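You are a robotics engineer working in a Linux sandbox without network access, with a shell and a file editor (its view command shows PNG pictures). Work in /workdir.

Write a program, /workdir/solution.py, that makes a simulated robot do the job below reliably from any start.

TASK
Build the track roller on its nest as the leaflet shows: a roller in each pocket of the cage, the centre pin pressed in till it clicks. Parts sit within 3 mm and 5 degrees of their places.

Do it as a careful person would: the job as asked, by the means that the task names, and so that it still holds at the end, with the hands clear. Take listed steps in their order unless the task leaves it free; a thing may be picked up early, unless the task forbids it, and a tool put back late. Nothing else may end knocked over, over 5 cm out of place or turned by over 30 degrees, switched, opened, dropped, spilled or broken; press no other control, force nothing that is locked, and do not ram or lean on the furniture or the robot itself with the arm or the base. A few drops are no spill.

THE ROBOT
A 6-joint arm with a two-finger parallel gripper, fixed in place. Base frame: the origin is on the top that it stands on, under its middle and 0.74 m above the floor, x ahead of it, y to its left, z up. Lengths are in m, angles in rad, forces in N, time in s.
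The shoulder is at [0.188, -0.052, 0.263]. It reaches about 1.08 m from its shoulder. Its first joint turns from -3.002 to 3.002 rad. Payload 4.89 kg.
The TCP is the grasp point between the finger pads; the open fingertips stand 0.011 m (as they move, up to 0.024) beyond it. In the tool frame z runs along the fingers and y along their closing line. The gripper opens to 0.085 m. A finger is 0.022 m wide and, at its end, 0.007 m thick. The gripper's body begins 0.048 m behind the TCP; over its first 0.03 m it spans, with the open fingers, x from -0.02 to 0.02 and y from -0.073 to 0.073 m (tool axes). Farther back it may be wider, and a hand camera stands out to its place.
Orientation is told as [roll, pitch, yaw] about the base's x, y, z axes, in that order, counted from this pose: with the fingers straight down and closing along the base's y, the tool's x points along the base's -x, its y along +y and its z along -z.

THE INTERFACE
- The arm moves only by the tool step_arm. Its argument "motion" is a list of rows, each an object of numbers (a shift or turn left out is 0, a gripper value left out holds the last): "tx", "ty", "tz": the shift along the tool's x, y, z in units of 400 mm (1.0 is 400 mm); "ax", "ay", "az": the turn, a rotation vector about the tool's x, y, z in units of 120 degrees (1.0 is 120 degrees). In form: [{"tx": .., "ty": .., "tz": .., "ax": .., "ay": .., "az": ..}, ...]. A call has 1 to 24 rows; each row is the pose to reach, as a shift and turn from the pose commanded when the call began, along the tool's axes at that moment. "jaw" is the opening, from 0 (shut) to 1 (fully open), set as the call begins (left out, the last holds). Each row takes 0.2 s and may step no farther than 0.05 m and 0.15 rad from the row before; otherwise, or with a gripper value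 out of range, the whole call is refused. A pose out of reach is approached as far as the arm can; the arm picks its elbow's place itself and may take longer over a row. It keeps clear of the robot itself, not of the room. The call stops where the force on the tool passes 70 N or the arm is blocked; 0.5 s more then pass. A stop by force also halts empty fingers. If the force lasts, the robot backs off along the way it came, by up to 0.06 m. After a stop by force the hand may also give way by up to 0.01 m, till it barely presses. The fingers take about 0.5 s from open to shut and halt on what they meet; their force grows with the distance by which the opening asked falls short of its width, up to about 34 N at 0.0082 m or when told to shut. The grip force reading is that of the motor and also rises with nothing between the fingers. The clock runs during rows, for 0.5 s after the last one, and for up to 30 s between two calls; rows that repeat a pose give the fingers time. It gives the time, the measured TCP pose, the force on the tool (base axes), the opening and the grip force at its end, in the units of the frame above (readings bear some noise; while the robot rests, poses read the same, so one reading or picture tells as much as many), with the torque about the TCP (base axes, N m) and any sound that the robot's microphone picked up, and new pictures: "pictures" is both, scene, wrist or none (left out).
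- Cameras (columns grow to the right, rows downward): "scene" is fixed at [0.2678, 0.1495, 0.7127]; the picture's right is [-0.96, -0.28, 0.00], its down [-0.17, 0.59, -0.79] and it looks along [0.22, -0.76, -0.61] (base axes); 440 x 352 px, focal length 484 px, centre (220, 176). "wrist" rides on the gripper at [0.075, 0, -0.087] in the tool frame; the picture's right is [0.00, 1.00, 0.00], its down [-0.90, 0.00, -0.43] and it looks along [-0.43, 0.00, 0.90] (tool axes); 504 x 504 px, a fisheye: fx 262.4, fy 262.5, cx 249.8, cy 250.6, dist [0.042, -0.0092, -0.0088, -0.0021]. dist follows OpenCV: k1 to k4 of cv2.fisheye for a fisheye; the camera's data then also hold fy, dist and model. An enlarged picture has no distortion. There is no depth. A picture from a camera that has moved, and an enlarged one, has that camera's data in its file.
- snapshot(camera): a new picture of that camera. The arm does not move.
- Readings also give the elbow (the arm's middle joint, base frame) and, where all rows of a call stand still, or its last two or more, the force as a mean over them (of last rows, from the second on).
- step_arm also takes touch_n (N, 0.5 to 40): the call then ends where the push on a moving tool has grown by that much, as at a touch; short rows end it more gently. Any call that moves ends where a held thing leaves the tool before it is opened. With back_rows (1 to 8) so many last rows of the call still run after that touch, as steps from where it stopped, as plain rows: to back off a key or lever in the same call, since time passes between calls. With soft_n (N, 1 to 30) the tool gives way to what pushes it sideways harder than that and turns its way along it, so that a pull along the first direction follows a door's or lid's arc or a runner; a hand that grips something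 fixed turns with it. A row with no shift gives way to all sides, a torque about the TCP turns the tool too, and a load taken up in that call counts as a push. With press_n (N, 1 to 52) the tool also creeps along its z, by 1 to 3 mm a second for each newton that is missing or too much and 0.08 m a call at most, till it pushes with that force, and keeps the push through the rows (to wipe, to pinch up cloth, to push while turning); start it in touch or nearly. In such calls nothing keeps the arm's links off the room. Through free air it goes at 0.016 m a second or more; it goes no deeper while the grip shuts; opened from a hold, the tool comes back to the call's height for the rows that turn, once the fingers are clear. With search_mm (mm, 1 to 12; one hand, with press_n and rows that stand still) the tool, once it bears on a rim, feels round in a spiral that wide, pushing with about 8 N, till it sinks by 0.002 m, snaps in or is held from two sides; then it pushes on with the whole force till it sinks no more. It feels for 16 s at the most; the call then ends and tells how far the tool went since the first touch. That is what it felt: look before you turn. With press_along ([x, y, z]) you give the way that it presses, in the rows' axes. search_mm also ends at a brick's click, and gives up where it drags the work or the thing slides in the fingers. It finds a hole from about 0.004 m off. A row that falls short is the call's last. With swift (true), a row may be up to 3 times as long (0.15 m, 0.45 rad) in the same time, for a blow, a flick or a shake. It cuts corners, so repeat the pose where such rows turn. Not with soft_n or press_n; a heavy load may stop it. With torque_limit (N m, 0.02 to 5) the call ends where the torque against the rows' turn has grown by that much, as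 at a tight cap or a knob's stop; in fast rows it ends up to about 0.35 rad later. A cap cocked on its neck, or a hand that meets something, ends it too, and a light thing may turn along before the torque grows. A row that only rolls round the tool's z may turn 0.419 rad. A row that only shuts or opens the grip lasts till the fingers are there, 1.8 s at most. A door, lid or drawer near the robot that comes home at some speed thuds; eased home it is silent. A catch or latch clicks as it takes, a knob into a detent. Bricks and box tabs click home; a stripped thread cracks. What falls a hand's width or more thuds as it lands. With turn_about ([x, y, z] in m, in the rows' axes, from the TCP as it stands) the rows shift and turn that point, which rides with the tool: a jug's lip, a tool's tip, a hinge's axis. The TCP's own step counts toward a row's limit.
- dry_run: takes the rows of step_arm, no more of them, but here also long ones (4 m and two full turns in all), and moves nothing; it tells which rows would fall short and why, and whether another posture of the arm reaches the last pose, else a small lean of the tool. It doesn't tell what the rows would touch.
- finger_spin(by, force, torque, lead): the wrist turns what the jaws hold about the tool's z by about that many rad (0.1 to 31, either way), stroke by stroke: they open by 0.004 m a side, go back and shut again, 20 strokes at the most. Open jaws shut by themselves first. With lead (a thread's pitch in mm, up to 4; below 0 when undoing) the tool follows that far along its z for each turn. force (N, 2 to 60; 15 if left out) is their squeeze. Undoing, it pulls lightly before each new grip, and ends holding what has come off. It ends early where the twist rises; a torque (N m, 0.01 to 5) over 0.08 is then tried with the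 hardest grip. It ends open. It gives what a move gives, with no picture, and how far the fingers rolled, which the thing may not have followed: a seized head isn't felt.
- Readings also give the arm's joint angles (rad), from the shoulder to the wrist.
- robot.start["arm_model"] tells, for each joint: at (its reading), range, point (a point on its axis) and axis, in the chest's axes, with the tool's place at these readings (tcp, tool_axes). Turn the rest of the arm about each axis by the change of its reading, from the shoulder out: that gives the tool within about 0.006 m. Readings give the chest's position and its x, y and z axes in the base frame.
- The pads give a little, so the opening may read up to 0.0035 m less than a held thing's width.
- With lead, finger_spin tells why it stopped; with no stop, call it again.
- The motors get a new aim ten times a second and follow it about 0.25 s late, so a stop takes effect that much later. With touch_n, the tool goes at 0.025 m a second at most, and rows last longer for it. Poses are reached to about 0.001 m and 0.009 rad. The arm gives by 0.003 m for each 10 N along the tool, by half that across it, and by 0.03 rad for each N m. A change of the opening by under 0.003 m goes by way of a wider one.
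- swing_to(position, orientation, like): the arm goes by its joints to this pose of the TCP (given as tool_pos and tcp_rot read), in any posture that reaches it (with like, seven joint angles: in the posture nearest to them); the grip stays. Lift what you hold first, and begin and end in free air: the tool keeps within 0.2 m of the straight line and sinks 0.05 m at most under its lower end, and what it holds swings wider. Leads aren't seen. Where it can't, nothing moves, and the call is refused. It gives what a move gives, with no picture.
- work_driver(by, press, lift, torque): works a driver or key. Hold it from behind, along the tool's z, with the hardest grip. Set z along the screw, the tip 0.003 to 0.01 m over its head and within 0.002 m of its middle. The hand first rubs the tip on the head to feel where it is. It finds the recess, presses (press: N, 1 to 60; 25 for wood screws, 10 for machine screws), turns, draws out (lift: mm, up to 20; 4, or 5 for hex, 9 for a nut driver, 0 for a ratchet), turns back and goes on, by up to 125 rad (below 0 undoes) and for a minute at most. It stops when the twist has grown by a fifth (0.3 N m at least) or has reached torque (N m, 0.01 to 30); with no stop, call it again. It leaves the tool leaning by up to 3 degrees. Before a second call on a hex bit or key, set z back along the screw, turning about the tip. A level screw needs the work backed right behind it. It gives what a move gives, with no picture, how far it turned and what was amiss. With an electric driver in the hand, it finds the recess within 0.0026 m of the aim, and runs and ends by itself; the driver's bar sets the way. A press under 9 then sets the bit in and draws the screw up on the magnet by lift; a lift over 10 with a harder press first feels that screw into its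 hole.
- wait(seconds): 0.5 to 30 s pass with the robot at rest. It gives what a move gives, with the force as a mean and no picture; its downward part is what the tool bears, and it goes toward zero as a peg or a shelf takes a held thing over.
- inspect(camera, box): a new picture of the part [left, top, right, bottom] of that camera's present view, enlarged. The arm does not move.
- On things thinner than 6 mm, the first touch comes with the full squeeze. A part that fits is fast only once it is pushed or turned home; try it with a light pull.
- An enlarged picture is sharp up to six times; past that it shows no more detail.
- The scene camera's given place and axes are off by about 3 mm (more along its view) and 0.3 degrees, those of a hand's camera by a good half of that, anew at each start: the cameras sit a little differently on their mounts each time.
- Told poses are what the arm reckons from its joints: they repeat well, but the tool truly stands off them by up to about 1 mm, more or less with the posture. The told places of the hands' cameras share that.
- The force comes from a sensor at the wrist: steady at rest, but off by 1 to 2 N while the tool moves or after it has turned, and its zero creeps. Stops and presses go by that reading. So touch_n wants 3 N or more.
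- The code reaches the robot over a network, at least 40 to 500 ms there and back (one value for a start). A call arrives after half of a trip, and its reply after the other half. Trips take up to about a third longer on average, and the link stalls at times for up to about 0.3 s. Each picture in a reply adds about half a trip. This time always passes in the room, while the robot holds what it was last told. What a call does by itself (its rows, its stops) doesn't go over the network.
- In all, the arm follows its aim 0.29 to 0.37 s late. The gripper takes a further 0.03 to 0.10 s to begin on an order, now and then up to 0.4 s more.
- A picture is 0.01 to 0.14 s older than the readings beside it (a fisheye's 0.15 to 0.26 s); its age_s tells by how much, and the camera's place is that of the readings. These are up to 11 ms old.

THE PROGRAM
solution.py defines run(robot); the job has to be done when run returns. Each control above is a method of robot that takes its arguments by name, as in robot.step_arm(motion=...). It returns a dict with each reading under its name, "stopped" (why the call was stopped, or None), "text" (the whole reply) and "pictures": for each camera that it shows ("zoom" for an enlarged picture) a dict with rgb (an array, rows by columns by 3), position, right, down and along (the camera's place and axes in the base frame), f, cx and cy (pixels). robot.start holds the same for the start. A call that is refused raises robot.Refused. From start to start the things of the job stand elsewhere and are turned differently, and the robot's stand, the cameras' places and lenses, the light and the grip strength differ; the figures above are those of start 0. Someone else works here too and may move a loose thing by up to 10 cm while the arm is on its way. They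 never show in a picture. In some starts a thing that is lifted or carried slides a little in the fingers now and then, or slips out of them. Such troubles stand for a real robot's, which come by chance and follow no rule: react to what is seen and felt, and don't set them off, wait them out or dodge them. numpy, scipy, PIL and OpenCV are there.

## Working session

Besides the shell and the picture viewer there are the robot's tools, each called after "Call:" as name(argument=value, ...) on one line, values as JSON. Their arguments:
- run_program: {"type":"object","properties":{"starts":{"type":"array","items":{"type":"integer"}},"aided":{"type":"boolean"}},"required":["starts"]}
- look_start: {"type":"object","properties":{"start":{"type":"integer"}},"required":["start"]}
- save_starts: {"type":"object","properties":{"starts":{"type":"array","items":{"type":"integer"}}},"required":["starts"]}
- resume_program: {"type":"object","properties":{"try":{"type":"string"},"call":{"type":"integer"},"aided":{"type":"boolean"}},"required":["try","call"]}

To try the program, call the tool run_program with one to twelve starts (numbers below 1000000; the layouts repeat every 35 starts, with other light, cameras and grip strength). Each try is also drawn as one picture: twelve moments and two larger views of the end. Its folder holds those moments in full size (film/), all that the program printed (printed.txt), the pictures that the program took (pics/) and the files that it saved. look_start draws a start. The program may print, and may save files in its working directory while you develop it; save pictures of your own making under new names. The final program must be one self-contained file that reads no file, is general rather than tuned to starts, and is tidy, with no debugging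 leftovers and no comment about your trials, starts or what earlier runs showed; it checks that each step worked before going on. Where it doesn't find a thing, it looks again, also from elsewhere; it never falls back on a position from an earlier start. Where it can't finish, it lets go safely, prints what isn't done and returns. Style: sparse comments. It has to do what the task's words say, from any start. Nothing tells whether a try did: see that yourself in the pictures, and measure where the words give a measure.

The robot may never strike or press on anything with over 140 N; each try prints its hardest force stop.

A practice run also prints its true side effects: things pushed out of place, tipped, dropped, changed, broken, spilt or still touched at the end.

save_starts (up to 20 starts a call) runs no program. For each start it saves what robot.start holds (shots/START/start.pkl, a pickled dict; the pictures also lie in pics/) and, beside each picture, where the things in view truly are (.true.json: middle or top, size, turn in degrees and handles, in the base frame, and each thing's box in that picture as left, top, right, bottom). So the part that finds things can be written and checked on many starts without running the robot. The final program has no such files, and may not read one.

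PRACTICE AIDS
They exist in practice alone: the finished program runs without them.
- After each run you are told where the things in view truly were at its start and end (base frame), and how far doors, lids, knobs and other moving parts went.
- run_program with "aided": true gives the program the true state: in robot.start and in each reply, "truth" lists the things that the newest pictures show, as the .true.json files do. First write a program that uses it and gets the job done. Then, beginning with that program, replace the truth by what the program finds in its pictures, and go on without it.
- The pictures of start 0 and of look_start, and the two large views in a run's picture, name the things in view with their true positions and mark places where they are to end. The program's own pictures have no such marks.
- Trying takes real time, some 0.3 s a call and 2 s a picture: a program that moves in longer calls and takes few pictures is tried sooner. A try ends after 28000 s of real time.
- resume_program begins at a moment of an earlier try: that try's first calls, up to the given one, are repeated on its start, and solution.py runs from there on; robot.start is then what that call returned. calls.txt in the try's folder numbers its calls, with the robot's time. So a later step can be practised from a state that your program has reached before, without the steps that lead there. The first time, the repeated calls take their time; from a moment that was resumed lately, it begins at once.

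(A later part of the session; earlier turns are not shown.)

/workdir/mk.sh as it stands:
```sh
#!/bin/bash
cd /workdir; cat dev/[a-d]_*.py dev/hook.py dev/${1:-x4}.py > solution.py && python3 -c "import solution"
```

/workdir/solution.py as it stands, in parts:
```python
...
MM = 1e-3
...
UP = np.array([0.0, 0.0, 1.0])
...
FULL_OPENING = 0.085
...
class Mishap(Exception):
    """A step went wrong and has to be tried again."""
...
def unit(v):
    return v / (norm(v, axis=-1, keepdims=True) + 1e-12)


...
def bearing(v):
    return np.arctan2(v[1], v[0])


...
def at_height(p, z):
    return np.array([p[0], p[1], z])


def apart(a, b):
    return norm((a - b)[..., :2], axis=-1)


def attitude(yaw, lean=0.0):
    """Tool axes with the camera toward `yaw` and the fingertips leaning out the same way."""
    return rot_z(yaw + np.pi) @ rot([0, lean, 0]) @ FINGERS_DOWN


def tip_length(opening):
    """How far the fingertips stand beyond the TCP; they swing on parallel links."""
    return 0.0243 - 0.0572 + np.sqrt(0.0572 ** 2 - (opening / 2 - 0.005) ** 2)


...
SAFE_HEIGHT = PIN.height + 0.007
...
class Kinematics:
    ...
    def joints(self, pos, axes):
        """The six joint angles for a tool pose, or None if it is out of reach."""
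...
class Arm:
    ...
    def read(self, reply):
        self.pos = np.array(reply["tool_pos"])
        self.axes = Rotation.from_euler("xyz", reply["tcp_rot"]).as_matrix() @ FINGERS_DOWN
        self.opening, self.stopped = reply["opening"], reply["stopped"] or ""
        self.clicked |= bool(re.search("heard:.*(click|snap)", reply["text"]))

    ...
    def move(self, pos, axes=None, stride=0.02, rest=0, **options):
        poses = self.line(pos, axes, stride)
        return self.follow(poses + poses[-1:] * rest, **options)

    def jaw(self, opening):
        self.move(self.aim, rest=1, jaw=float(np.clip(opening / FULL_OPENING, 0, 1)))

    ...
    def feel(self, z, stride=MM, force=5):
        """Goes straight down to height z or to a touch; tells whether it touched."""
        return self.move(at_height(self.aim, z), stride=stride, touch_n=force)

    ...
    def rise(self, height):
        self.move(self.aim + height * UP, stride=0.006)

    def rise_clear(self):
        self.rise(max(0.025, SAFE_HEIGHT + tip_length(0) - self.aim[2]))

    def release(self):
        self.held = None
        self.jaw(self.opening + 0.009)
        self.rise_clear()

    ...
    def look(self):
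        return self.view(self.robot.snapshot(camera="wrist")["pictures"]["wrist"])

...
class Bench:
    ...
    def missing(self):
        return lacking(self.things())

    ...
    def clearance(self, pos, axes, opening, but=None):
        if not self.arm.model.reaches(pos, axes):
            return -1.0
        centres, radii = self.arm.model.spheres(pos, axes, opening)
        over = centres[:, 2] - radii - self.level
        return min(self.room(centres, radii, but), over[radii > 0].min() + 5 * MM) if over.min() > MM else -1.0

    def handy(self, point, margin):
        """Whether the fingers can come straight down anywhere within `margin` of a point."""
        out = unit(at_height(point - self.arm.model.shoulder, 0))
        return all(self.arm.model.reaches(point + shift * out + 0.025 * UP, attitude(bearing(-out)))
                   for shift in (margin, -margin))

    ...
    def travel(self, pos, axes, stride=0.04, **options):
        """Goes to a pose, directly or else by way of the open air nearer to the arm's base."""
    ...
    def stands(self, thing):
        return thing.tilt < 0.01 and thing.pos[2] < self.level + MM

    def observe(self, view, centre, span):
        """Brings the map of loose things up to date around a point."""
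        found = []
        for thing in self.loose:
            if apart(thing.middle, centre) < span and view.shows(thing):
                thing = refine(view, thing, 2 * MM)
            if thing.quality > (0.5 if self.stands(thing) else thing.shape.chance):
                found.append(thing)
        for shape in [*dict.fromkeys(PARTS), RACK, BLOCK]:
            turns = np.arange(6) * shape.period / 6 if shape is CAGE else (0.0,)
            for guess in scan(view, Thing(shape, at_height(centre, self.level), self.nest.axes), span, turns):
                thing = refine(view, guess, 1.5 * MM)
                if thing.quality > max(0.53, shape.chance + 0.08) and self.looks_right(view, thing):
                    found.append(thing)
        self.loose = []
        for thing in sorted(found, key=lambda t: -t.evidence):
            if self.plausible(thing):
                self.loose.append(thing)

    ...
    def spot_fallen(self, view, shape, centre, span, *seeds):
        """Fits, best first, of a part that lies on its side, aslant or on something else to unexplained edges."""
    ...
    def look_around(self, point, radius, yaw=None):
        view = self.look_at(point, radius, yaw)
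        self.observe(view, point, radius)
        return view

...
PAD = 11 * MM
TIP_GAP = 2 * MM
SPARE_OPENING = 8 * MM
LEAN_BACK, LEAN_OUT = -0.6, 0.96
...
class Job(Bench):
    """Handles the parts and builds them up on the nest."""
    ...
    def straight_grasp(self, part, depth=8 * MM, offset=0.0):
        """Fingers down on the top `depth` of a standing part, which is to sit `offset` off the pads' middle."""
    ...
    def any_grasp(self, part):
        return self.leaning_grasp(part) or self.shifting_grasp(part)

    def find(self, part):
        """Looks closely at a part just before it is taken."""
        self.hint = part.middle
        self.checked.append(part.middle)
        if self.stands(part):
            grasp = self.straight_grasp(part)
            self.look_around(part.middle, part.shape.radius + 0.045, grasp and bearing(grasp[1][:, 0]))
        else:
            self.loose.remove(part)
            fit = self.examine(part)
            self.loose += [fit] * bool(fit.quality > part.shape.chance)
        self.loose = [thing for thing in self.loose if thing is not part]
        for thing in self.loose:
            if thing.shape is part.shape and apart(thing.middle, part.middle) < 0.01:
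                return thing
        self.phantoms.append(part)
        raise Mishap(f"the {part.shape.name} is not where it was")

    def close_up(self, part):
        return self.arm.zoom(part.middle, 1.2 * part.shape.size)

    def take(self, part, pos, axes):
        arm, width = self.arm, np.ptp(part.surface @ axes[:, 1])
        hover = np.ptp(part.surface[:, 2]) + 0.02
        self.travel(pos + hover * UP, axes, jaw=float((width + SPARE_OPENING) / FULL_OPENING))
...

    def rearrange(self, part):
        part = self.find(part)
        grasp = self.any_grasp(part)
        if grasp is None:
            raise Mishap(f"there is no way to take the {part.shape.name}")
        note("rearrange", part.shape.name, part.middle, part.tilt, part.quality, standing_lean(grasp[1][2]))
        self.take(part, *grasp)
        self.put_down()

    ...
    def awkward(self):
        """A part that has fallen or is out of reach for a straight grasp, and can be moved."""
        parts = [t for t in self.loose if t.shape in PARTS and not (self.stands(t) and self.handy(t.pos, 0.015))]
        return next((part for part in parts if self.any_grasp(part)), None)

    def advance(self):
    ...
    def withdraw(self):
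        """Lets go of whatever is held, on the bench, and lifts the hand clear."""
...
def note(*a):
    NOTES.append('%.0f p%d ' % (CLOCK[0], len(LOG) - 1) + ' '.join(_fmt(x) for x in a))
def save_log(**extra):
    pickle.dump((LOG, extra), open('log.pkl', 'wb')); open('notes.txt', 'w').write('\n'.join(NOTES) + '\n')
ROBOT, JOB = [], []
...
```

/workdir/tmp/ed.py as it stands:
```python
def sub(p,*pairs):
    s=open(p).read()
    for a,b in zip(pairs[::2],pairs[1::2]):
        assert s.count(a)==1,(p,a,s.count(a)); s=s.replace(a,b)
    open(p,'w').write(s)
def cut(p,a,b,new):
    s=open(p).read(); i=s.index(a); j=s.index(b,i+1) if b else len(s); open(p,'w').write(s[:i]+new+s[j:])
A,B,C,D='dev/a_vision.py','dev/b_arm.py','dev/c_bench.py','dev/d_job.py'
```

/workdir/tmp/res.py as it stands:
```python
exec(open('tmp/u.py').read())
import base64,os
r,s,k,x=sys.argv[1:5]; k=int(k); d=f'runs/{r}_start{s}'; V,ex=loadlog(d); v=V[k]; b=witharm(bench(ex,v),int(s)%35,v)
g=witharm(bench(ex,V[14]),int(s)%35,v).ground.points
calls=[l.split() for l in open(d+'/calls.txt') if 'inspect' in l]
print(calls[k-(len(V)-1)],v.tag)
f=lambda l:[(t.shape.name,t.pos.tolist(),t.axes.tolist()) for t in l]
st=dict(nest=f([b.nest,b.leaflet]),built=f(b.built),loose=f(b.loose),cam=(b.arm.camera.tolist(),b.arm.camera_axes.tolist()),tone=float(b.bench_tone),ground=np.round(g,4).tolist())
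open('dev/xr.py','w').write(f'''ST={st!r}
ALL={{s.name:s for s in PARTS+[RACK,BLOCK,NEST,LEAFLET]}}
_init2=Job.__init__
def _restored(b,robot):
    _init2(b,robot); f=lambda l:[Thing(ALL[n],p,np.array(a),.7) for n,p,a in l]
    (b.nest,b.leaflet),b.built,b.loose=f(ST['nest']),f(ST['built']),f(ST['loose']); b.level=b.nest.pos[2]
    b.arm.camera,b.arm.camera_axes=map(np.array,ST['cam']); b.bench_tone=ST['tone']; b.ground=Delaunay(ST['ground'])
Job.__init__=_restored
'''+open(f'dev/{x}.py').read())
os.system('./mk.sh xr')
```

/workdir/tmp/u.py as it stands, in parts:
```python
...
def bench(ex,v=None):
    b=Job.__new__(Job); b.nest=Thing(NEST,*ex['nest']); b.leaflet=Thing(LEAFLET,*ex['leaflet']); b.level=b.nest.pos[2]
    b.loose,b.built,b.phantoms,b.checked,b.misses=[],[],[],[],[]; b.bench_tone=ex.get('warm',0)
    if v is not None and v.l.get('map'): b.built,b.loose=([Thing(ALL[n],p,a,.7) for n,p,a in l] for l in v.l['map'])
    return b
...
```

View /workdir/tmp/a.png

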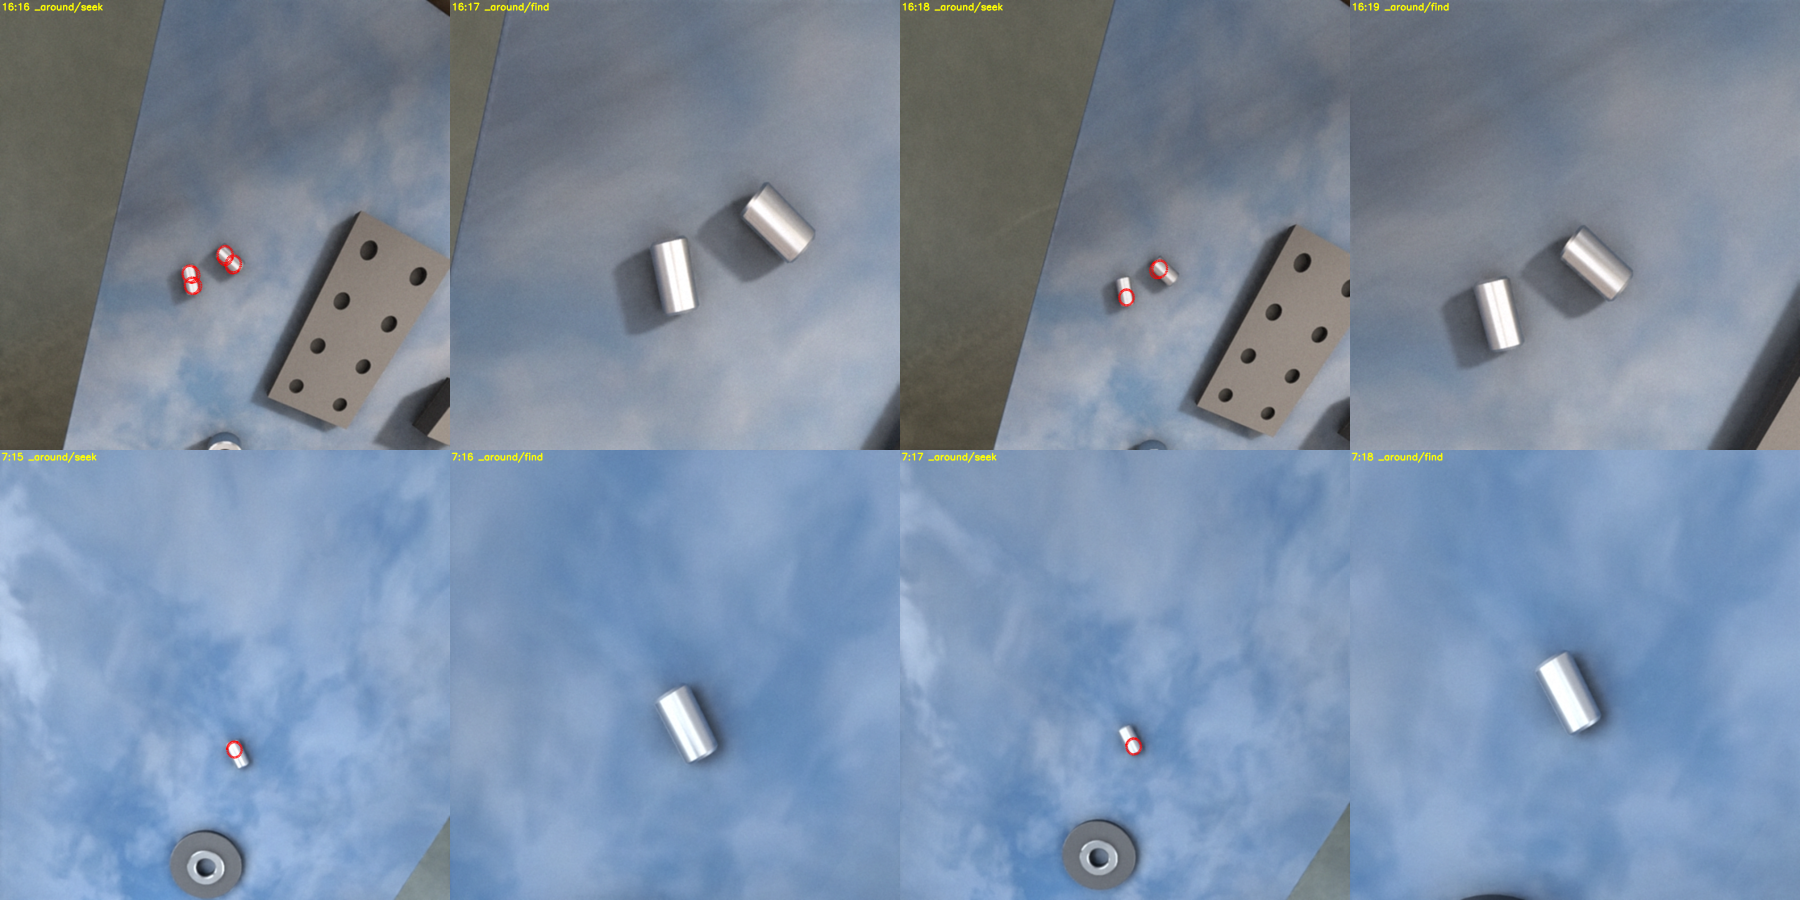

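```bash
cd /workdir && cat > tmp/e.py <<'EOF'
exec(open('tmp/ed.py').read())
sub(C,"sorted(found, key=lambda t: -t.evidence):","sorted(found, key=lambda t: -t.evidence * (1 if self.stands(t) else 3)):")
cut(D,"    def find(self","    def close_up",'''    def find(self, part):
        """Looks closely at a part just before it is taken; it may have been moved or knocked over."""
        shape, self.hint, guesses = part.shape, part.middle, [part]
        self.checked.append(part.middle)

        def matches():
            return [t for t in self.loose if t.shape is shape and apart(t.middle, part.middle) < 0.01]

        if self.stands(part):
            grasp = self.straight_grasp(part)
            view = self.look_around(part.middle, shape.radius + 0.045, grasp and bearing(grasp[1][:, 0]))
            self.loose = [thing for thing in self.loose if thing is not part]
            guesses = [] if matches() else self.spot_fallen(view, shape, part.middle, 0.02)[:1]
        else:
            self.loose.remove(part)
        for fit in map(self.examine, guesses):
            if fit.quality > shape.chance + 0.1 * self.stands(part):
                self.loose.append(fit)
        if not matches():
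            self.phantoms.append(part)
            raise Mishap(f"the {shape.name} is not where it was")
        return matches()[0]

''')
sub(D,'''        if grasp is None:
            raise Mishap(f"there is no way to take the {part.shape.name}")
''','''        if grasp is None:
            return self.pull_closer(part)
''','''    def rearrange(self''','''    def pull_closer(self, part):
        """Pinches the near side of a part with the arm at full stretch and draws it in along the bench."""
        arm, surface, out = self.arm, part.surface, unit(at_height(part.middle - self.arm.model.shoulder, 0))
        axes, narrowest = attitude(bearing(out), LEAN_OUT), 1.4 * part.shape.radius - 0.008
        near = surface[(surface - part.middle) @ out < 0]
        across = (near - part.middle) @ axes[:, 1]
        pos = at_height(part.middle, self.level + TIP_GAP)
        pos += axes @ [PAD, (across.min() + across.max()) / 2, -tip_length(narrowest)]
        while arm.model.joints(pos + 0.5 * MM * out, axes) is None and (part.middle - pos) @ out < 0.1:
            pos -= 0.5 * MM * out
        back, opening = pos - 0.04 * out, np.ptp(across) + SPARE_OPENING
        if self.handy(part.pos, 0) or self.clearance(back, axes, opening, but=part) < MM:
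            raise Mishap(f"there is no way to take the {part.shape.name}")
        self.travel(back + SAFE_HEIGHT * UP, axes, jaw=float(opening / FULL_OPENING))
        if arm.feel(back[2], 5 * MM):
            arm.rise(2 * MM)
        arm.move(at_height(pos, arm.aim[2]), stride=2 * MM, rest=3, touch_n=5)
        note("pull", arm.pos - pos, arm.stopped, arm.model.joints(arm.pos, arm.axes))
        arm.jaw(narrowest)
        note("pull", arm.opening)
        arm.move(back + MM * UP, axes, 2 * MM)
        arm.release()
        self.loose.remove(part)

    def rearrange(self''',
"return next((part for part in parts if self.any_grasp(part)), None)","return next((part for part in parts if not self.handy(part.pos, 0) or self.any_grasp(part)), None)")
EOF
python3 tmp/e.py; cat > dev/x9.py <<'EOF'
def run(robot):
    b = Job(robot); t0 = time.time(); ROBOT.append(robot); arm = b.arm; b.hint = np.array(HINT)
    try:
        for steps in range(10):
            try:
                if arm.held or b.missing() or any(not b.stands(t) for t in b.loose):
                    b.loose.sort(key=b.stands); b.advance()
                else: break
            except Mishap as m:
                note('MISHAP', m)
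                if 'slipped' in str(m): b.hint = arm.pos; arm.rise_clear()
    except Exception as e:
        note(traceback.format_exc()); print('FAIL', repr(e))
    try: b.withdraw(); b.arm.look()
    except Exception as e: print(repr(e))
    save_log(nest=(b.nest.pos, b.nest.axes), leaflet=(b.leaflet.pos, b.leaflet.axes))
EOF
python3 tmp/res.py 022 0 16 x9; echo "HINT=[.682,-.89,0]" >> solution.py
```

```text
['40', '97.0', 's', 'inspect'] look_at/<genexpr>/examine
```

```bash
cd /workdir && wc -l dev/*.py && cat mk.sh n.sh tmp/res.py && tail -30 solution.py | cut -c1-200
```

```text
   562 dev/a_vision.py
   204 dev/b_arm.py
   365 dev/c_bench.py
   441 dev/d_job.py
    28 dev/e1.py
    43 dev/e2.py
    34 dev/hook.py
    68 dev/lib0.py
    11 dev/x3.py
    10 dev/x4.py
    16 dev/x5.py
    31 dev/x6.py
    32 dev/x7.py
    39 dev/x8.py
    16 dev/x9.py
    24 dev/xr.py
    10 dev/z_run.py
  1934 total
#!/bin/bash
cd /workdir; cat dev/[a-d]_*.py dev/hook.py dev/${1:-x4}.py > solution.py && python3 -c "import solution"
#!/bin/bash
# n.sh run start from to
awk -v a=${3:-0} -v b=${4:-99999} '$1+0>=a && $1+0<=b && $2 ~ /^p/' /workdir/runs/$1_start$2/notes.txt | sed 's/ -\?0.000\]/]/g' | cut -c1-200
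exec(open('tmp/u.py').read())
import base64,os
r,s,k,x=sys.argv[1:5]; k=int(k); d=f'runs/{r}_start{s}'; V,ex=loadlog(d); v=V[k]; b=witharm(bench(ex,v),int(s)%35,v)
g=witharm(bench(ex,V[14]),int(s)%35,v).ground.points
calls=[l.split() for l in open(d+'/calls.txt') if 'inspect' in l]
print(calls[k-(len(V)-1)],v.tag)
f=lambda l:[(t.shape.name,t.pos.tolist(),t.axes.tolist()) for t in l]
st=dict(nest=f([b.nest,b.leaflet]),built=f(b.built),loose=f(b.loose),cam=(b.arm.camera.tolist(),b.arm.camera_axes.tolist()),tone=float(b.bench_tone),ground=np.round(g,4).tolist())
open('dev/xr.py','w').write(f'''ST={st!r}
ALL={{s.name:s for s in PARTS+[RACK,BLOCK,NEST,LEAFLET]}}
_init2=Job.__init__
def _restored(b,robot):
    _init2(b,robot); f=lambda l:[Thing(ALL[n],p,np.array(a),.7) for n,p,a in l]
    (b.nest,b.leaflet),b.built,b.loose=f(ST['nest']),f(ST['built']),f(ST['loose']); b.level=b.nest.pos[2]
    b.arm.camera,b.arm.camera_axes=map(np.array,ST['cam']); b.bench_tone=ST['tone']; b.ground=Delaunay(ST['ground'])
Job.__init__=_restored
'''+open(f'dev/{x}.py').read())
os.system('./mk.sh xr')
    T = r.get('truth') or []
    T = T.get('things', T) if isinstance(T, dict) else T
    c = np.array(r['pictures']['wrist']['position'])
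    T = sorted((t for t in T if t['name'].endswith(name)), key=lambda t: norm(c - t['centre']))
    note('TRUTH', [{k: v for k, v in t.items() if k not in ('box', 'name')} for t in T[:2]])
ST={'nest': [('nest', [0.46554888490038593, -0.6659252995457317, -0.00028104948138460775], [[-0.7071904268975581, -0.7070231255796727, 0.0], [0.7070231255796727, -0.7071904268975581, 0.0], [0.0, 0.0, 
ALL={s.name:s for s in PARTS+[RACK,BLOCK,NEST,LEAFLET]}
_init2=Job.__init__
def _restored(b,robot):
    _init2(b,robot); f=lambda l:[Thing(ALL[n],p,np.array(a),.7) for n,p,a in l]
    (b.nest,b.leaflet),b.built,b.loose=f(ST['nest']),f(ST['built']),f(ST['loose']); b.level=b.nest.pos[2]
    b.arm.camera,b.arm.camera_axes=map(np.array,ST['cam']); b.bench_tone=ST['tone']; b.ground=Delaunay(ST['ground'])
Job.__init__=_restored
def run(robot):
    b = Job(robot); t0 = time.time(); ROBOT.append(robot); arm = b.arm; b.hint = np.array(HINT)
    try:
        for steps in range(10):
            try:
                if arm.held or b.missing() or any(not b.stands(t) for t in b.loose):
                    b.loose.sort(key=b.stands); b.advance()
                else: break
            except Mishap as m:
                note('MISHAP', m)
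                if 'slipped' in str(m): b.hint = arm.pos; arm.rise_clear()
    except Exception as e:
        note(traceback.format_exc()); print('FAIL', repr(e))
    try: b.withdraw(); b.arm.look()
    except Exception as e: print(repr(e))
    save_log(nest=(b.nest.pos, b.nest.axes), leaflet=(b.leaflet.pos, b.leaflet.axes))
HINT=[.682,-.89,0]
```

```bash
cd /workdir && cat dev/d_job.py dev/z_run.py
```

```text
# ---------------------------------------------------------------- the job

PAD = 11 * MM
TIP_GAP = 2 * MM
SPARE_OPENING = 8 * MM
LEAN_BACK, LEAN_OUT = -0.6, 0.96
GRIP_DEPTH = {ROLLER: 9 * MM, INNER: 7 * MM, OUTER: 14 * MM, PIN: 8 * MM}


def standing_lean(axis):
    """The lean of the tool that stands a part up, given the part's axis in the tool frame."""
    return np.arctan2(axis[0], -axis[2])


def facing(part, axes):
    """A part whose ends are alike, with the end nearer to the hand as its top."""
    if part.shape in (ROLLER, INNER, OUTER, FLAT) and part.axes[:, 2] @ axes[:, 2] > 0:
        return part.moved(turn=rot(part.axes[:, 0] * np.pi))
    return part


def pockets(cage):
    return cage.world(circle(PITCH * MM, 8) + CAGE_FLOOR * UP)


class Job(Bench):
    """Handles the parts and builds them up on the nest."""

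    def __init__(self, robot):
        super().__init__(robot)
        self.offered, self.hint, self.shaken, self.misses = None, None, False, []

    def best_grasp(self, part, options):
        """The cheapest of these (cost, pos, axes) at which the hand has room."""
        model, best = self.arm.model, (np.inf, None)
        for cost, pos, axes in sorted(options, key=lambda option: option[0]):
            if cost < best[0] and model.reaches(pos, axes) and model.reaches(pos + 0.08 * UP, axes):
                gap = self.clearance(pos, axes, np.ptp(part.surface @ axes[:, 1]) + SPARE_OPENING, but=part)
                if gap > MM:
                    cost += 0.04 * self.effort(pos, axes) + 40 * max(0.012 - gap, 0)
                    cost += 2 * (not model.reaches(pos + 0.012 * unit(pos - model.shoulder), axes))
                    cost += sum(norm(pos - p) < 0.01 and norm(axes - a) < 0.3 for p, a in self.misses)
                    best = min(best, (cost, (pos, axes)), key=lambda option: option[0])
        return best[1]

    def straight_grasp(self, part, depth=8 * MM, offset=0.0):
        """Fingers down on the top `depth` of a standing part, which is to sit `offset` off the pads' middle."""
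        if part.tilt > 0.01:
            return None
        tips = part.pos + max(part.shape.height - depth, TIP_GAP) * UP
        yaws = part.yaw + (np.arange(8) + 0.5) * TURN / 8 if part.shape is CAGE else np.arange(36) * TURN / 36
        point = np.array([offset, 0, tip_length(2 * part.shape.radius)])
        return self.best_grasp(part, [(0.0, tips - axes @ point, axes) for axes in map(attitude, yaws)])

    def leaning_grasp(self, part):
        """A grasp on a far, hemmed-in or fallen part from which it can be stood up elsewhere."""
        shape, options = part.shape, []
        if part.tilt > 0.01:
            yaws = bearing(part.axes[:, 2]) + np.array([0, np.pi])
        else:
            yaws = part.yaw + np.arange(0, TURN, TURN / 16 if shape is CAGE else TURN / 32)
        for yaw, lean in product(yaws, np.arange(-0.72, 1.15, 0.08)):
            axes = attitude(yaw, lean)
            end = facing(part, axes)
            final = standing_lean(end.axes[:, 2] @ axes)
            between_posts = shape is CAGE and abs(wrap(yaw - part.yaw, CAGE.period)) < 0.2
            for x in np.array([-8, -6, -3, 0, 3, 6, 8]) * MM if LEAN_BACK < final < LEAN_OUT else ():
                rise = max(shape.height - 10 * MM, TIP_GAP + PAD * abs(np.sin(final)) + x * np.sin(final))
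                cost = sum(abs(angle) + angle ** 2 for angle in (lean, final)) + 0.5 * between_posts
                cost += 100 * (rise - shape.height + 10 * MM) + 10 * abs(x)
                if shape.height - rise > 4 * MM:
                    options.append((cost, end.world(rise * UP) - axes @ [x, 0, tip_length(2 * shape.radius)], axes))
        return self.best_grasp(part, options)

    def shifting_grasp(self, part):
        """Any grasp on a lying part, to lay it where there is room to stand it up."""
        options, surface = [], part.surface
        for turn, lean in product(np.arange(32) * TURN / 32, np.arange(0, 1.1, 0.12)) if part.tilt > 0.6 else ():
            axes = attitude(bearing(part.axes[:, 2]) + turn, lean)
            reach = tip_length(min(np.ptp(surface @ axes[:, 1]), 2 * part.shape.radius))
            for x in np.arange(-10, 11, 2.5) * MM:
                z = max(surface[:, 2].min() + TIP_GAP + (PAD + x) * np.sin(lean), part.middle[2] - 4 * MM)
                cost = lean + 2 * np.sin(2 * turn) ** 2 + 0.3 * abs(np.sin(turn)) + 20 * abs(x) + 300 * z
                if z < part.middle[2]:
                    options.append((cost, at_height(part.middle, z) - axes @ [x, 0, reach], axes))
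        return self.best_grasp(part, options)

    def any_grasp(self, part):
        return self.leaning_grasp(part) or self.shifting_grasp(part)

    def find(self, part):
        """Looks closely at a part just before it is taken; it may have been moved or knocked over."""
        shape, self.hint, guesses = part.shape, part.middle, [part]
        self.checked.append(part.middle)

        def matches():
            return [t for t in self.loose if t.shape is shape and apart(t.middle, part.middle) < 0.01]

        if self.stands(part):
            grasp = self.straight_grasp(part)
            view = self.look_around(part.middle, shape.radius + 0.045, grasp and bearing(grasp[1][:, 0]))
            self.loose = [thing for thing in self.loose if thing is not part]
            guesses = [] if matches() else self.spot_fallen(view, shape, part.middle, 0.02)[:1]
        else:
            self.loose.remove(part)
        for fit in map(self.examine, guesses):
            if fit.quality > shape.chance + 0.1 * self.stands(part):
                self.loose.append(fit)
        if not matches():
            self.phantoms.append(part)
            raise Mishap(f"the {shape.name} is not where it was")
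        return matches()[0]

    def close_up(self, part):
        return self.arm.zoom(part.middle, 1.2 * part.shape.size)

    def take(self, part, pos, axes):
        arm, width = self.arm, np.ptp(part.surface @ axes[:, 1])
        hover = np.ptp(part.surface[:, 2]) + 0.02
        self.travel(pos + hover * UP, axes, jaw=float((width + SPARE_OPENING) / FULL_OPENING))
        touched = arm.feel(pos[2], 5 * MM)
        if arm.pos[2] < pos[2] + 2 * MM or not touched:
            if touched:
                arm.rise(2 * MM)
            self.loose.remove(part)
            if arm.shut_on(width) and arm.opening > 1.1 * part.shape.radius:
                return arm.hold(facing(part, axes).moved(axes[:, 1] * ((arm.pos - part.middle) @ axes[:, 1])))
            arm.jaw(width + SPARE_OPENING)
        arm.rise_clear()
        self.phantoms.append(part)
        self.misses.append((pos, axes))
        raise Mishap(f"the fingers missed the {part.shape.name}")

    def put_down(self):
        """Stands the held part on a bare spot in easy reach, or lays it so that it can be stood up from there."""
        arm, shape = self.arm, self.arm.held.shape
        lean = standing_lean(arm.held.axes[:, 2])
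        stands = LEAN_BACK - 0.05 < lean < LEAN_OUT + 0.05 and abs(arm.held.axes[1, 2]) < 0.1
        lean = lean if stands else standing_lean(arm.aim_axes[2])
        spots, gaps = self.spots(0.015)
        order = np.argsort(apart(spots, arm.pos) - 5 * np.minimum(gaps - shape.radius, 0.05))
        spots = [spot for spot in spots[order][gaps[order] > shape.radius + 0.01] if self.handy(spot, 0.04)]
        turns = sorted(wrap(np.arange(24) * TURN / 24), key=abs)
        for anyhow, spot, turn in [*product([stands], spots[:60:3], turns), *product([True], spots, turns)]:
            axes = attitude(bearing(arm.aim_axes[:, 0]) + turn, lean)
            part = arm.load(np.zeros(3), axes)
            pos = spot - at_height(part.middle, part.surface[:, 2].min())
            part = Thing(shape, spot, rot_z(part.yaw)) if stands else part.moved(pos)
            pos[2] = max(pos[2], self.level + 1.2 * MM + tip_length(arm.opening) * np.cos(lean) + PAD * abs(np.sin(lean)))
            if self.clearance(pos, axes, arm.opening + 0.012) > 0.006 and (anyhow or self.leaning_grasp(part)):
                self.carry(pos + SAFE_HEIGHT * UP, axes)
                if not arm.feel(pos[2] + 3 * MM, 5 * MM):
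                    arm.feel(pos[2] - 5 * MM, 0.6 * MM, 4)
                note("put down", stands, lean, bool(arm.stopped), (arm.pos - pos) * 1e3)
                part.quality = 1.0
                self.loose.append(part)
                return arm.release()
        raise GiveUp(f"there is no room to put down the {shape.name}")

    def pull_closer(self, part):
        """Pinches the near side of a part with the arm at full stretch and draws it in along the bench."""
        arm, surface, out = self.arm, part.surface, unit(at_height(part.middle - self.arm.model.shoulder, 0))
        axes, narrowest = attitude(bearing(out), LEAN_OUT), 1.4 * part.shape.radius - 0.008
        near = surface[(surface - part.middle) @ out < 0]
        across = (near - part.middle) @ axes[:, 1]
        pos = at_height(part.middle, self.level + TIP_GAP)
        pos += axes @ [PAD, (across.min() + across.max()) / 2, -tip_length(narrowest)]
        while arm.model.joints(pos + 0.5 * MM * out, axes) is None and (part.middle - pos) @ out < 0.1:
            pos -= 0.5 * MM * out
        back, opening = pos - 0.04 * out, np.ptp(across) + SPARE_OPENING
        if self.handy(part.pos, 0) or self.clearance(back, axes, opening, but=part) < MM:
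            raise Mishap(f"there is no way to take the {part.shape.name}")
        self.travel(back + SAFE_HEIGHT * UP, axes, jaw=float(opening / FULL_OPENING))
        if arm.feel(back[2], 5 * MM):
            arm.rise(2 * MM)
        arm.move(at_height(pos, arm.aim[2]), stride=2 * MM, rest=3, touch_n=5)
        note("pull", arm.pos - pos, arm.stopped, arm.model.joints(arm.pos, arm.axes))
        arm.jaw(narrowest)
        note("pull", arm.opening)
        arm.move(back + MM * UP, axes, 2 * MM)
        arm.release()
        self.loose.remove(part)

    def rearrange(self, part):
        part = self.find(part)
        grasp = self.any_grasp(part)
        if grasp is None:
            return self.pull_closer(part)
        note("rearrange", part.shape.name, part.middle, part.tilt, part.quality, standing_lean(grasp[1][2]))
        self.take(part, *grasp)
        self.put_down()

    def fetch(self, target, depth, offset):
        """Takes a part for this target and measures it in the fingers; False if one first had to be moved."""
        arm, side = self.arm, target.pos + 4 * (target.pos - self.nest.pos)
        parts = sorted((t for t in self.loose if t.shape is target.shape), key=lambda t: apart(t.pos, side))
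        part = next((t for t in parts if self.straight_grasp(t, depth, offset)), None)
        if part is None:
            crowd = [t for t in self.loose if t.shape in PARTS and t.distance(parts[0].surface).min() < 0.04]
            part = next((t for t in sorted(crowd, key=lambda t: apart(t.pos, parts[0].pos)) if self.any_grasp(t)), None)
            if part is None:
                raise GiveUp(f"the {target.shape.name} cannot be reached")
            self.rearrange(part)
            return False
        part = self.find(part)
        grasp = self.straight_grasp(part, depth, offset)
        if grasp is None:
            return False
        self.take(part, *grasp)
        part = arm.load(arm.pos, arm.axes)
        view, y = self.close_up(part), arm.axes[:, 1]
        seen = refine(view, part, 2 * MM, [y, unit(np.cross(y, part.middle - view.pos))])
        note("took", part.shape.name, arm.opening, (seen.pos - part.pos) @ arm.axes * 1e3, seen.quality)
        if seen.quality < 0.42:
            arm.release()
            raise Mishap(f"the {part.shape.name} sits badly in the fingers")
        arm.hold(seen)
        return True

    def check_grip(self):
        """Measures the held part anew if it has slid; one that slid far has to be taken afresh."""
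        arm, part = self.arm, self.arm.load(self.arm.pos, self.arm.axes)
        view = self.close_up(part)
        x, y, ray = arm.axes[:, 0], arm.axes[:, 1], unit(part.middle - view.pos)
        seen = refine(view, part, MM, turns=[y])
        note("grip", (seen.middle - part.middle) @ arm.axes * 1e3, (seen.axes[:, 2] - part.axes[:, 2]) @ x, seen.quality)
        if seen.quality > 0.8 * part.quality and norm(seen.pos - part.pos) < 0.4 * MM:
            return
        guesses = [search(view, part.moved(x * shift * MM + ray * depth * MM, rot(y * pitch)), MM, MM)
                   for shift, depth, pitch in product(range(-12, 13, 2), range(-3, 10, 3), np.arange(-0.45, 0.5, 0.15))]
        fits = [refine(view, t, 2 * MM, [x, y, ray], [y]) for t in [part] + best_first(guesses)[:20]]
        seen = max([seen] + fits, key=lambda fit: fit.quality - 10 * norm(fit.pos - part.pos))
        note("SLID", (seen.middle - part.middle) @ arm.axes * 1e3, (seen.axes[:, 2] - part.axes[:, 2]) @ x, seen.quality, seen.middle)
        if seen.quality > 0.42:
            arm.hold(seen)
        if seen.quality < 0.8 * part.quality or seen.tilt > 0.03 or norm(seen.pos - part.pos) > MM:
            raise Mishap(f"the {part.shape.name} slid in the fingers")

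    def best_attitude(self, point, yaws):
        poses = [(point + 0.06 * UP, attitude(yaw)) for yaw in yaws]
        poses = [pose for pose in poses if self.clearance(*pose, 0.07) > 0.005]
        if not poses:
            raise GiveUp("there is no room for the hand over the nest")
        return min(poses, key=lambda pose: abs(self.arm.model.joints(*pose)[5]))[1]

    def radial_attitude(self, roller):
        return self.best_attitude(roller.pos, bearing(roller.pos - self.built[1].pos) + np.array([1, -1]) * np.pi / 2)

    def insert(self, target, axes, rim, floor, slack):
        """Lowers the held part from `rim` over its seat till it is home or the fingertips are just over `floor`."""
        arm = self.arm
        self.offered, self.hint = target, None
        self.carry(target.pos - axes @ arm.held.pos + (rim + 0.008) * UP, axes)
        for nudge in (0, 0.6 * MM, -0.6 * MM):
            self.check_grip()
            pos = target.pos - axes @ arm.held.pos + nudge * axes[:, 0]
            stop = floor + MM + tip_length(arm.opening)
            arm.settle(pos + (rim + 2 * MM) * UP, axes, arm.held.pos)
            arm.feel(stop if stop > pos[2] + MM else pos[2] - 2 * MM, force=8)
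            note("insert", bool(arm.stopped), (arm.load(arm.pos, arm.axes).pos - target.pos) @ axes * 1e3)
            if arm.pos[2] < max(stop, pos[2]) + slack:
                return arm.release()
            arm.rise(pos[2] + rim + 0.008 - arm.aim[2])
        self.shaken = True
        raise Mishap(f"the {target.shape.name} does not go in")

    def next_target(self):
        """The next part of the leaflet, in its place."""
        shape = lacking(self.built)[0]
        if shape is STEPPED:
            return Thing(shape, self.nest.pos + BOSS_HEIGHT * UP)
        plate = self.built[0]
        if shape is CAGE:
            return Thing(shape, plate.pos + FLAT.height * UP, self.nest.axes)
        cage = self.built[1]
        if shape is ROLLER:
            return Thing(shape, next(p for p in pockets(cage) if all(apart(p, t.pos) > 5 * MM for t in self.built)))
        if shape is INNER:
            return Thing(shape, at_height((cage.pos + plate.pos) / 2, plate.pos[2] + STEPPED.height))
        if shape is OUTER:
            return Thing(shape, at_height(cage.pos, cage.pos[2]))
        inner = self.built[PARTS.index(INNER)]
        if shape is FLAT:
            return Thing(shape, inner.pos + INNER.height * UP)
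        flat = self.built[-1]
        return Thing(shape, at_height((flat.pos + inner.pos) / 2, flat.pos[2] + FLAT.height - SHANK))

    def fit_next(self):
        target, arm = self.next_target(), self.arm
        shape, offset, axes = target.shape, 0.0, None
        depth = GRIP_DEPTH.get(shape, 9 * MM)
        rim = floor = self.stack()
        if shape is CAGE:
            floor = target.pos[2]
        elif shape in (STEPPED, OUTER):
            floor = self.level
        elif shape is ROLLER:
            # The pads are wider than the gap between two rollers: they pass one neighbour by
            # gripping off their middle, but have to stay above two.
            axes, posts = self.radial_attitude(target), self.built[1].top[2]
            beside = [t for t in self.built[2:] if apart(t.pos, target.pos) < 0.02]
            if self.built[-1].shape is INNER:
                depth = 4 * MM
            elif len(beside) == 2:
                depth, rim = 4.8 * MM, posts
            else:
                floor = rim = posts
                offset = sum(4 * MM * np.sign((t.pos - target.pos) @ axes[:, 0]) for t in beside)
        if not self.fetch(target, depth, offset):
            return
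        if axes is None:
            yaw = target.yaw - bearing(attitude(0) @ arm.held.axes[:, 0])
            axes = self.best_attitude(at_height(target.pos, rim), yaw + np.arange(8) * TURN / 8)
        arm.clicked = False
        self.insert(target, axes, rim - target.pos[2], floor, SHANK / 2 if shape is PIN else 1.3 * MM)

    def push_home(self, target):
        """Presses on a part's top with the fingertips; tells how proud it still stands."""
        arm, shape = self.arm, target.shape
        opening = 2 * shape.radius - 0.01 if shape.radius > 0.02 else 0.0
        pos = target.pos + (shape.height + tip_length(opening)) * UP
        self.travel(pos + 0.025 * UP, arm.aim_axes, jaw=opening / FULL_OPENING)
        arm.feel(pos[2] - 2 * MM, 1.5 * MM, 6)
        for force in (22, 36, 52) if shape is PIN else (10,):
            arm.move(arm.aim, rest=9, press_n=force)
            arm.aim = at_height(arm.aim, arm.pos[2])
            note("press", force, arm.pos[2] - pos[2], arm.clicked)
            if arm.clicked and arm.pos[2] < pos[2] + 1.5 * MM:
                break
        proud = arm.pos[2] - pos[2]
        arm.rise_clear()
        return proud

    def seated_rollers(self, view):
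        """The cage as it sits now and the rollers in its pockets: steel tops, where an empty pocket shows brass."""
        cage = refine(view, self.built[1], 2 * MM, others=self.built[2:])
        cage = cage if cage.quality > 0.5 else self.built[1]
        rollers = [refine(view, Thing(ROLLER, pocket)) for pocket in pockets(cage)]
        face = circle(2.5 * MM)
        note("rollers", np.array([t.quality - 0.25 * view.tone(t.top + face) for t in rollers]), cage.quality, (cage.pos - self.built[1].pos) * 1e3, wrap(cage.yaw - self.nest.yaw, CAGE.period))
        return [cage] + [t for t in rollers if t.quality - 0.25 * view.tone(t.top + face) > 0.57]

    def gather(self, roller):
        """Stands up a roller that leans out of its pocket, by closing on it and the one opposite."""
        arm, width = self.arm, 2 * (PITCH * MM + ROLLER.radius)
        pos = self.built[1].top + (tip_length(width) + 3 * MM) * UP
        self.travel(pos + 0.025 * UP, self.radial_attitude(roller), jaw=1.0)
        if not arm.feel(pos[2], 3 * MM):
            for opening in width + np.array([16, 12, 8, 4, 0]) * MM:
                arm.jaw(opening)
        arm.release()

    def count_rollers(self, view):
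        """Brings the cage and its rollers up to date, after standing up those that have tipped."""
        seated = self.seated_rollers(view)
        tipped = [t for t in self.built[2:-1] if all(apart(t.pos, other.pos) > 3 * MM for other in seated)]
        for roller in tipped:
            self.gather(roller)
        if tipped:
            seated = self.seated_rollers(self.look_at(at_height(self.nest.pos, self.stack()), 0.04))
        self.built[1:] = seated + [t for t in self.built if t.shape is INNER]

    def confirm(self, target, axes):
        """Looks from aside and from above whether the offered part is in its place."""
        arm, shape, below = self.arm, target.shape, [self.nest] + self.built
        centre = at_height(self.nest.pos, target.top[2])
        self.travel(target.top + 0.06 * UP, axes)
        side = arm.zoom(centre, 0.04)
        top = self.look_at(centre, 0.04)
        fits = [triangulate([side, top], target.moved(proud * MM * UP), 2 * MM, below) for proud in (0, 4, 8, 12)]
        part = max(fits, key=lambda fit: fit.quality - 3 * abs(fit.pos[2] - target.pos[2]))
        note("confirm", shape.name, (part.pos - target.pos) * 1e3, part.quality, wrap(part.yaw - target.yaw))
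        if part.quality < 0.5 or apart(part.pos, target.pos) > 2.5 * MM or part.pos[2] < target.pos[2] - 3 * MM:
            return False
        if part.pos[2] > target.pos[2] + 1.5 * MM or shape is PIN and not arm.clicked:
            if self.push_home(target) > 1.5 * MM:
                if shape is PIN:
                    raise Mishap("the centre pin does not go home")
                return False
        self.built.append(Thing(shape, at_height(part.pos, target.pos[2]), part.axes))
        if shape in (ROLLER, INNER):
            self.count_rollers(top)
        return any(t.shape is shape and apart(t.pos, target.pos) < 5 * MM for t in self.built)

    def awkward(self):
        """A part that has fallen or is out of reach for a straight grasp, and can be moved."""
        parts = [t for t in self.loose if t.shape in PARTS and not (self.stands(t) and self.handy(t.pos, 0.015))]
        return next((part for part in parts if not self.handy(part.pos, 0) or self.any_grasp(part)), None)

    def advance(self):
        if self.ground is None:
            self.explore()
        elif self.arm.held:
            self.put_down()
        elif self.offered:
            near = apart(self.arm.aim, self.nest.pos) < 0.03
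            if not (near and self.confirm(self.offered, self.arm.aim_axes)):
                self.confirm(self.offered, self.best_attitude(self.offered.top, np.arange(7) * TURN / 7))
            self.offered = None
        elif self.missing():
            self.seek(self.nest.pos if self.hint is None else self.hint)
        elif part := self.surplus():
            self.find(part)
        elif part := self.awkward():
            self.rearrange(part)
        elif self.shaken:
            self.shaken, self.offered = False, self.built.pop() if self.built else None
        else:
            self.fit_next()

    def build(self):
        mishaps = []
        for _ in range(80):
            if len(self.built) == len(PARTS):
                return
            try:
                self.advance()
            except Mishap as mishap:
                note("MISHAP", mishap)
                mishaps.append((len(self.built), str(mishap)))
                if mishaps.count(mishaps[-1]) > 6:
                    raise
                if isinstance(mishap, Slip):
                    self.hint = self.arm.pos
                    self.shaken |= apart(self.hint, self.nest.pos) < 0.04
                    self.arm.rise_clear()
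        raise GiveUp("too many steps went wrong")

    def withdraw(self):
        """Lets go of whatever is held, on the bench, and lifts the hand clear."""
        arm = self.arm
        with suppress(Mishap, GiveUp):
            if arm.held:
                self.put_down()
        with suppress(Mishap):
            if arm.held:
                arm.feel(self.level, 3 * MM, 4)
                arm.release()
        arm.move(at_height(arm.aim, max(arm.aim[2], 0.22)))



def run(robot):
    job = Job(robot)
    try:
        job.build()
        print("The track roller is built and its centre pin is home.")
    except (GiveUp, Mishap, robot.Refused) as trouble:
        print(f"Stopped: {trouble}. Not fitted: {', '.join(shape.name for shape in lacking(job.built))}.")
    finally:
        job.withdraw()
```

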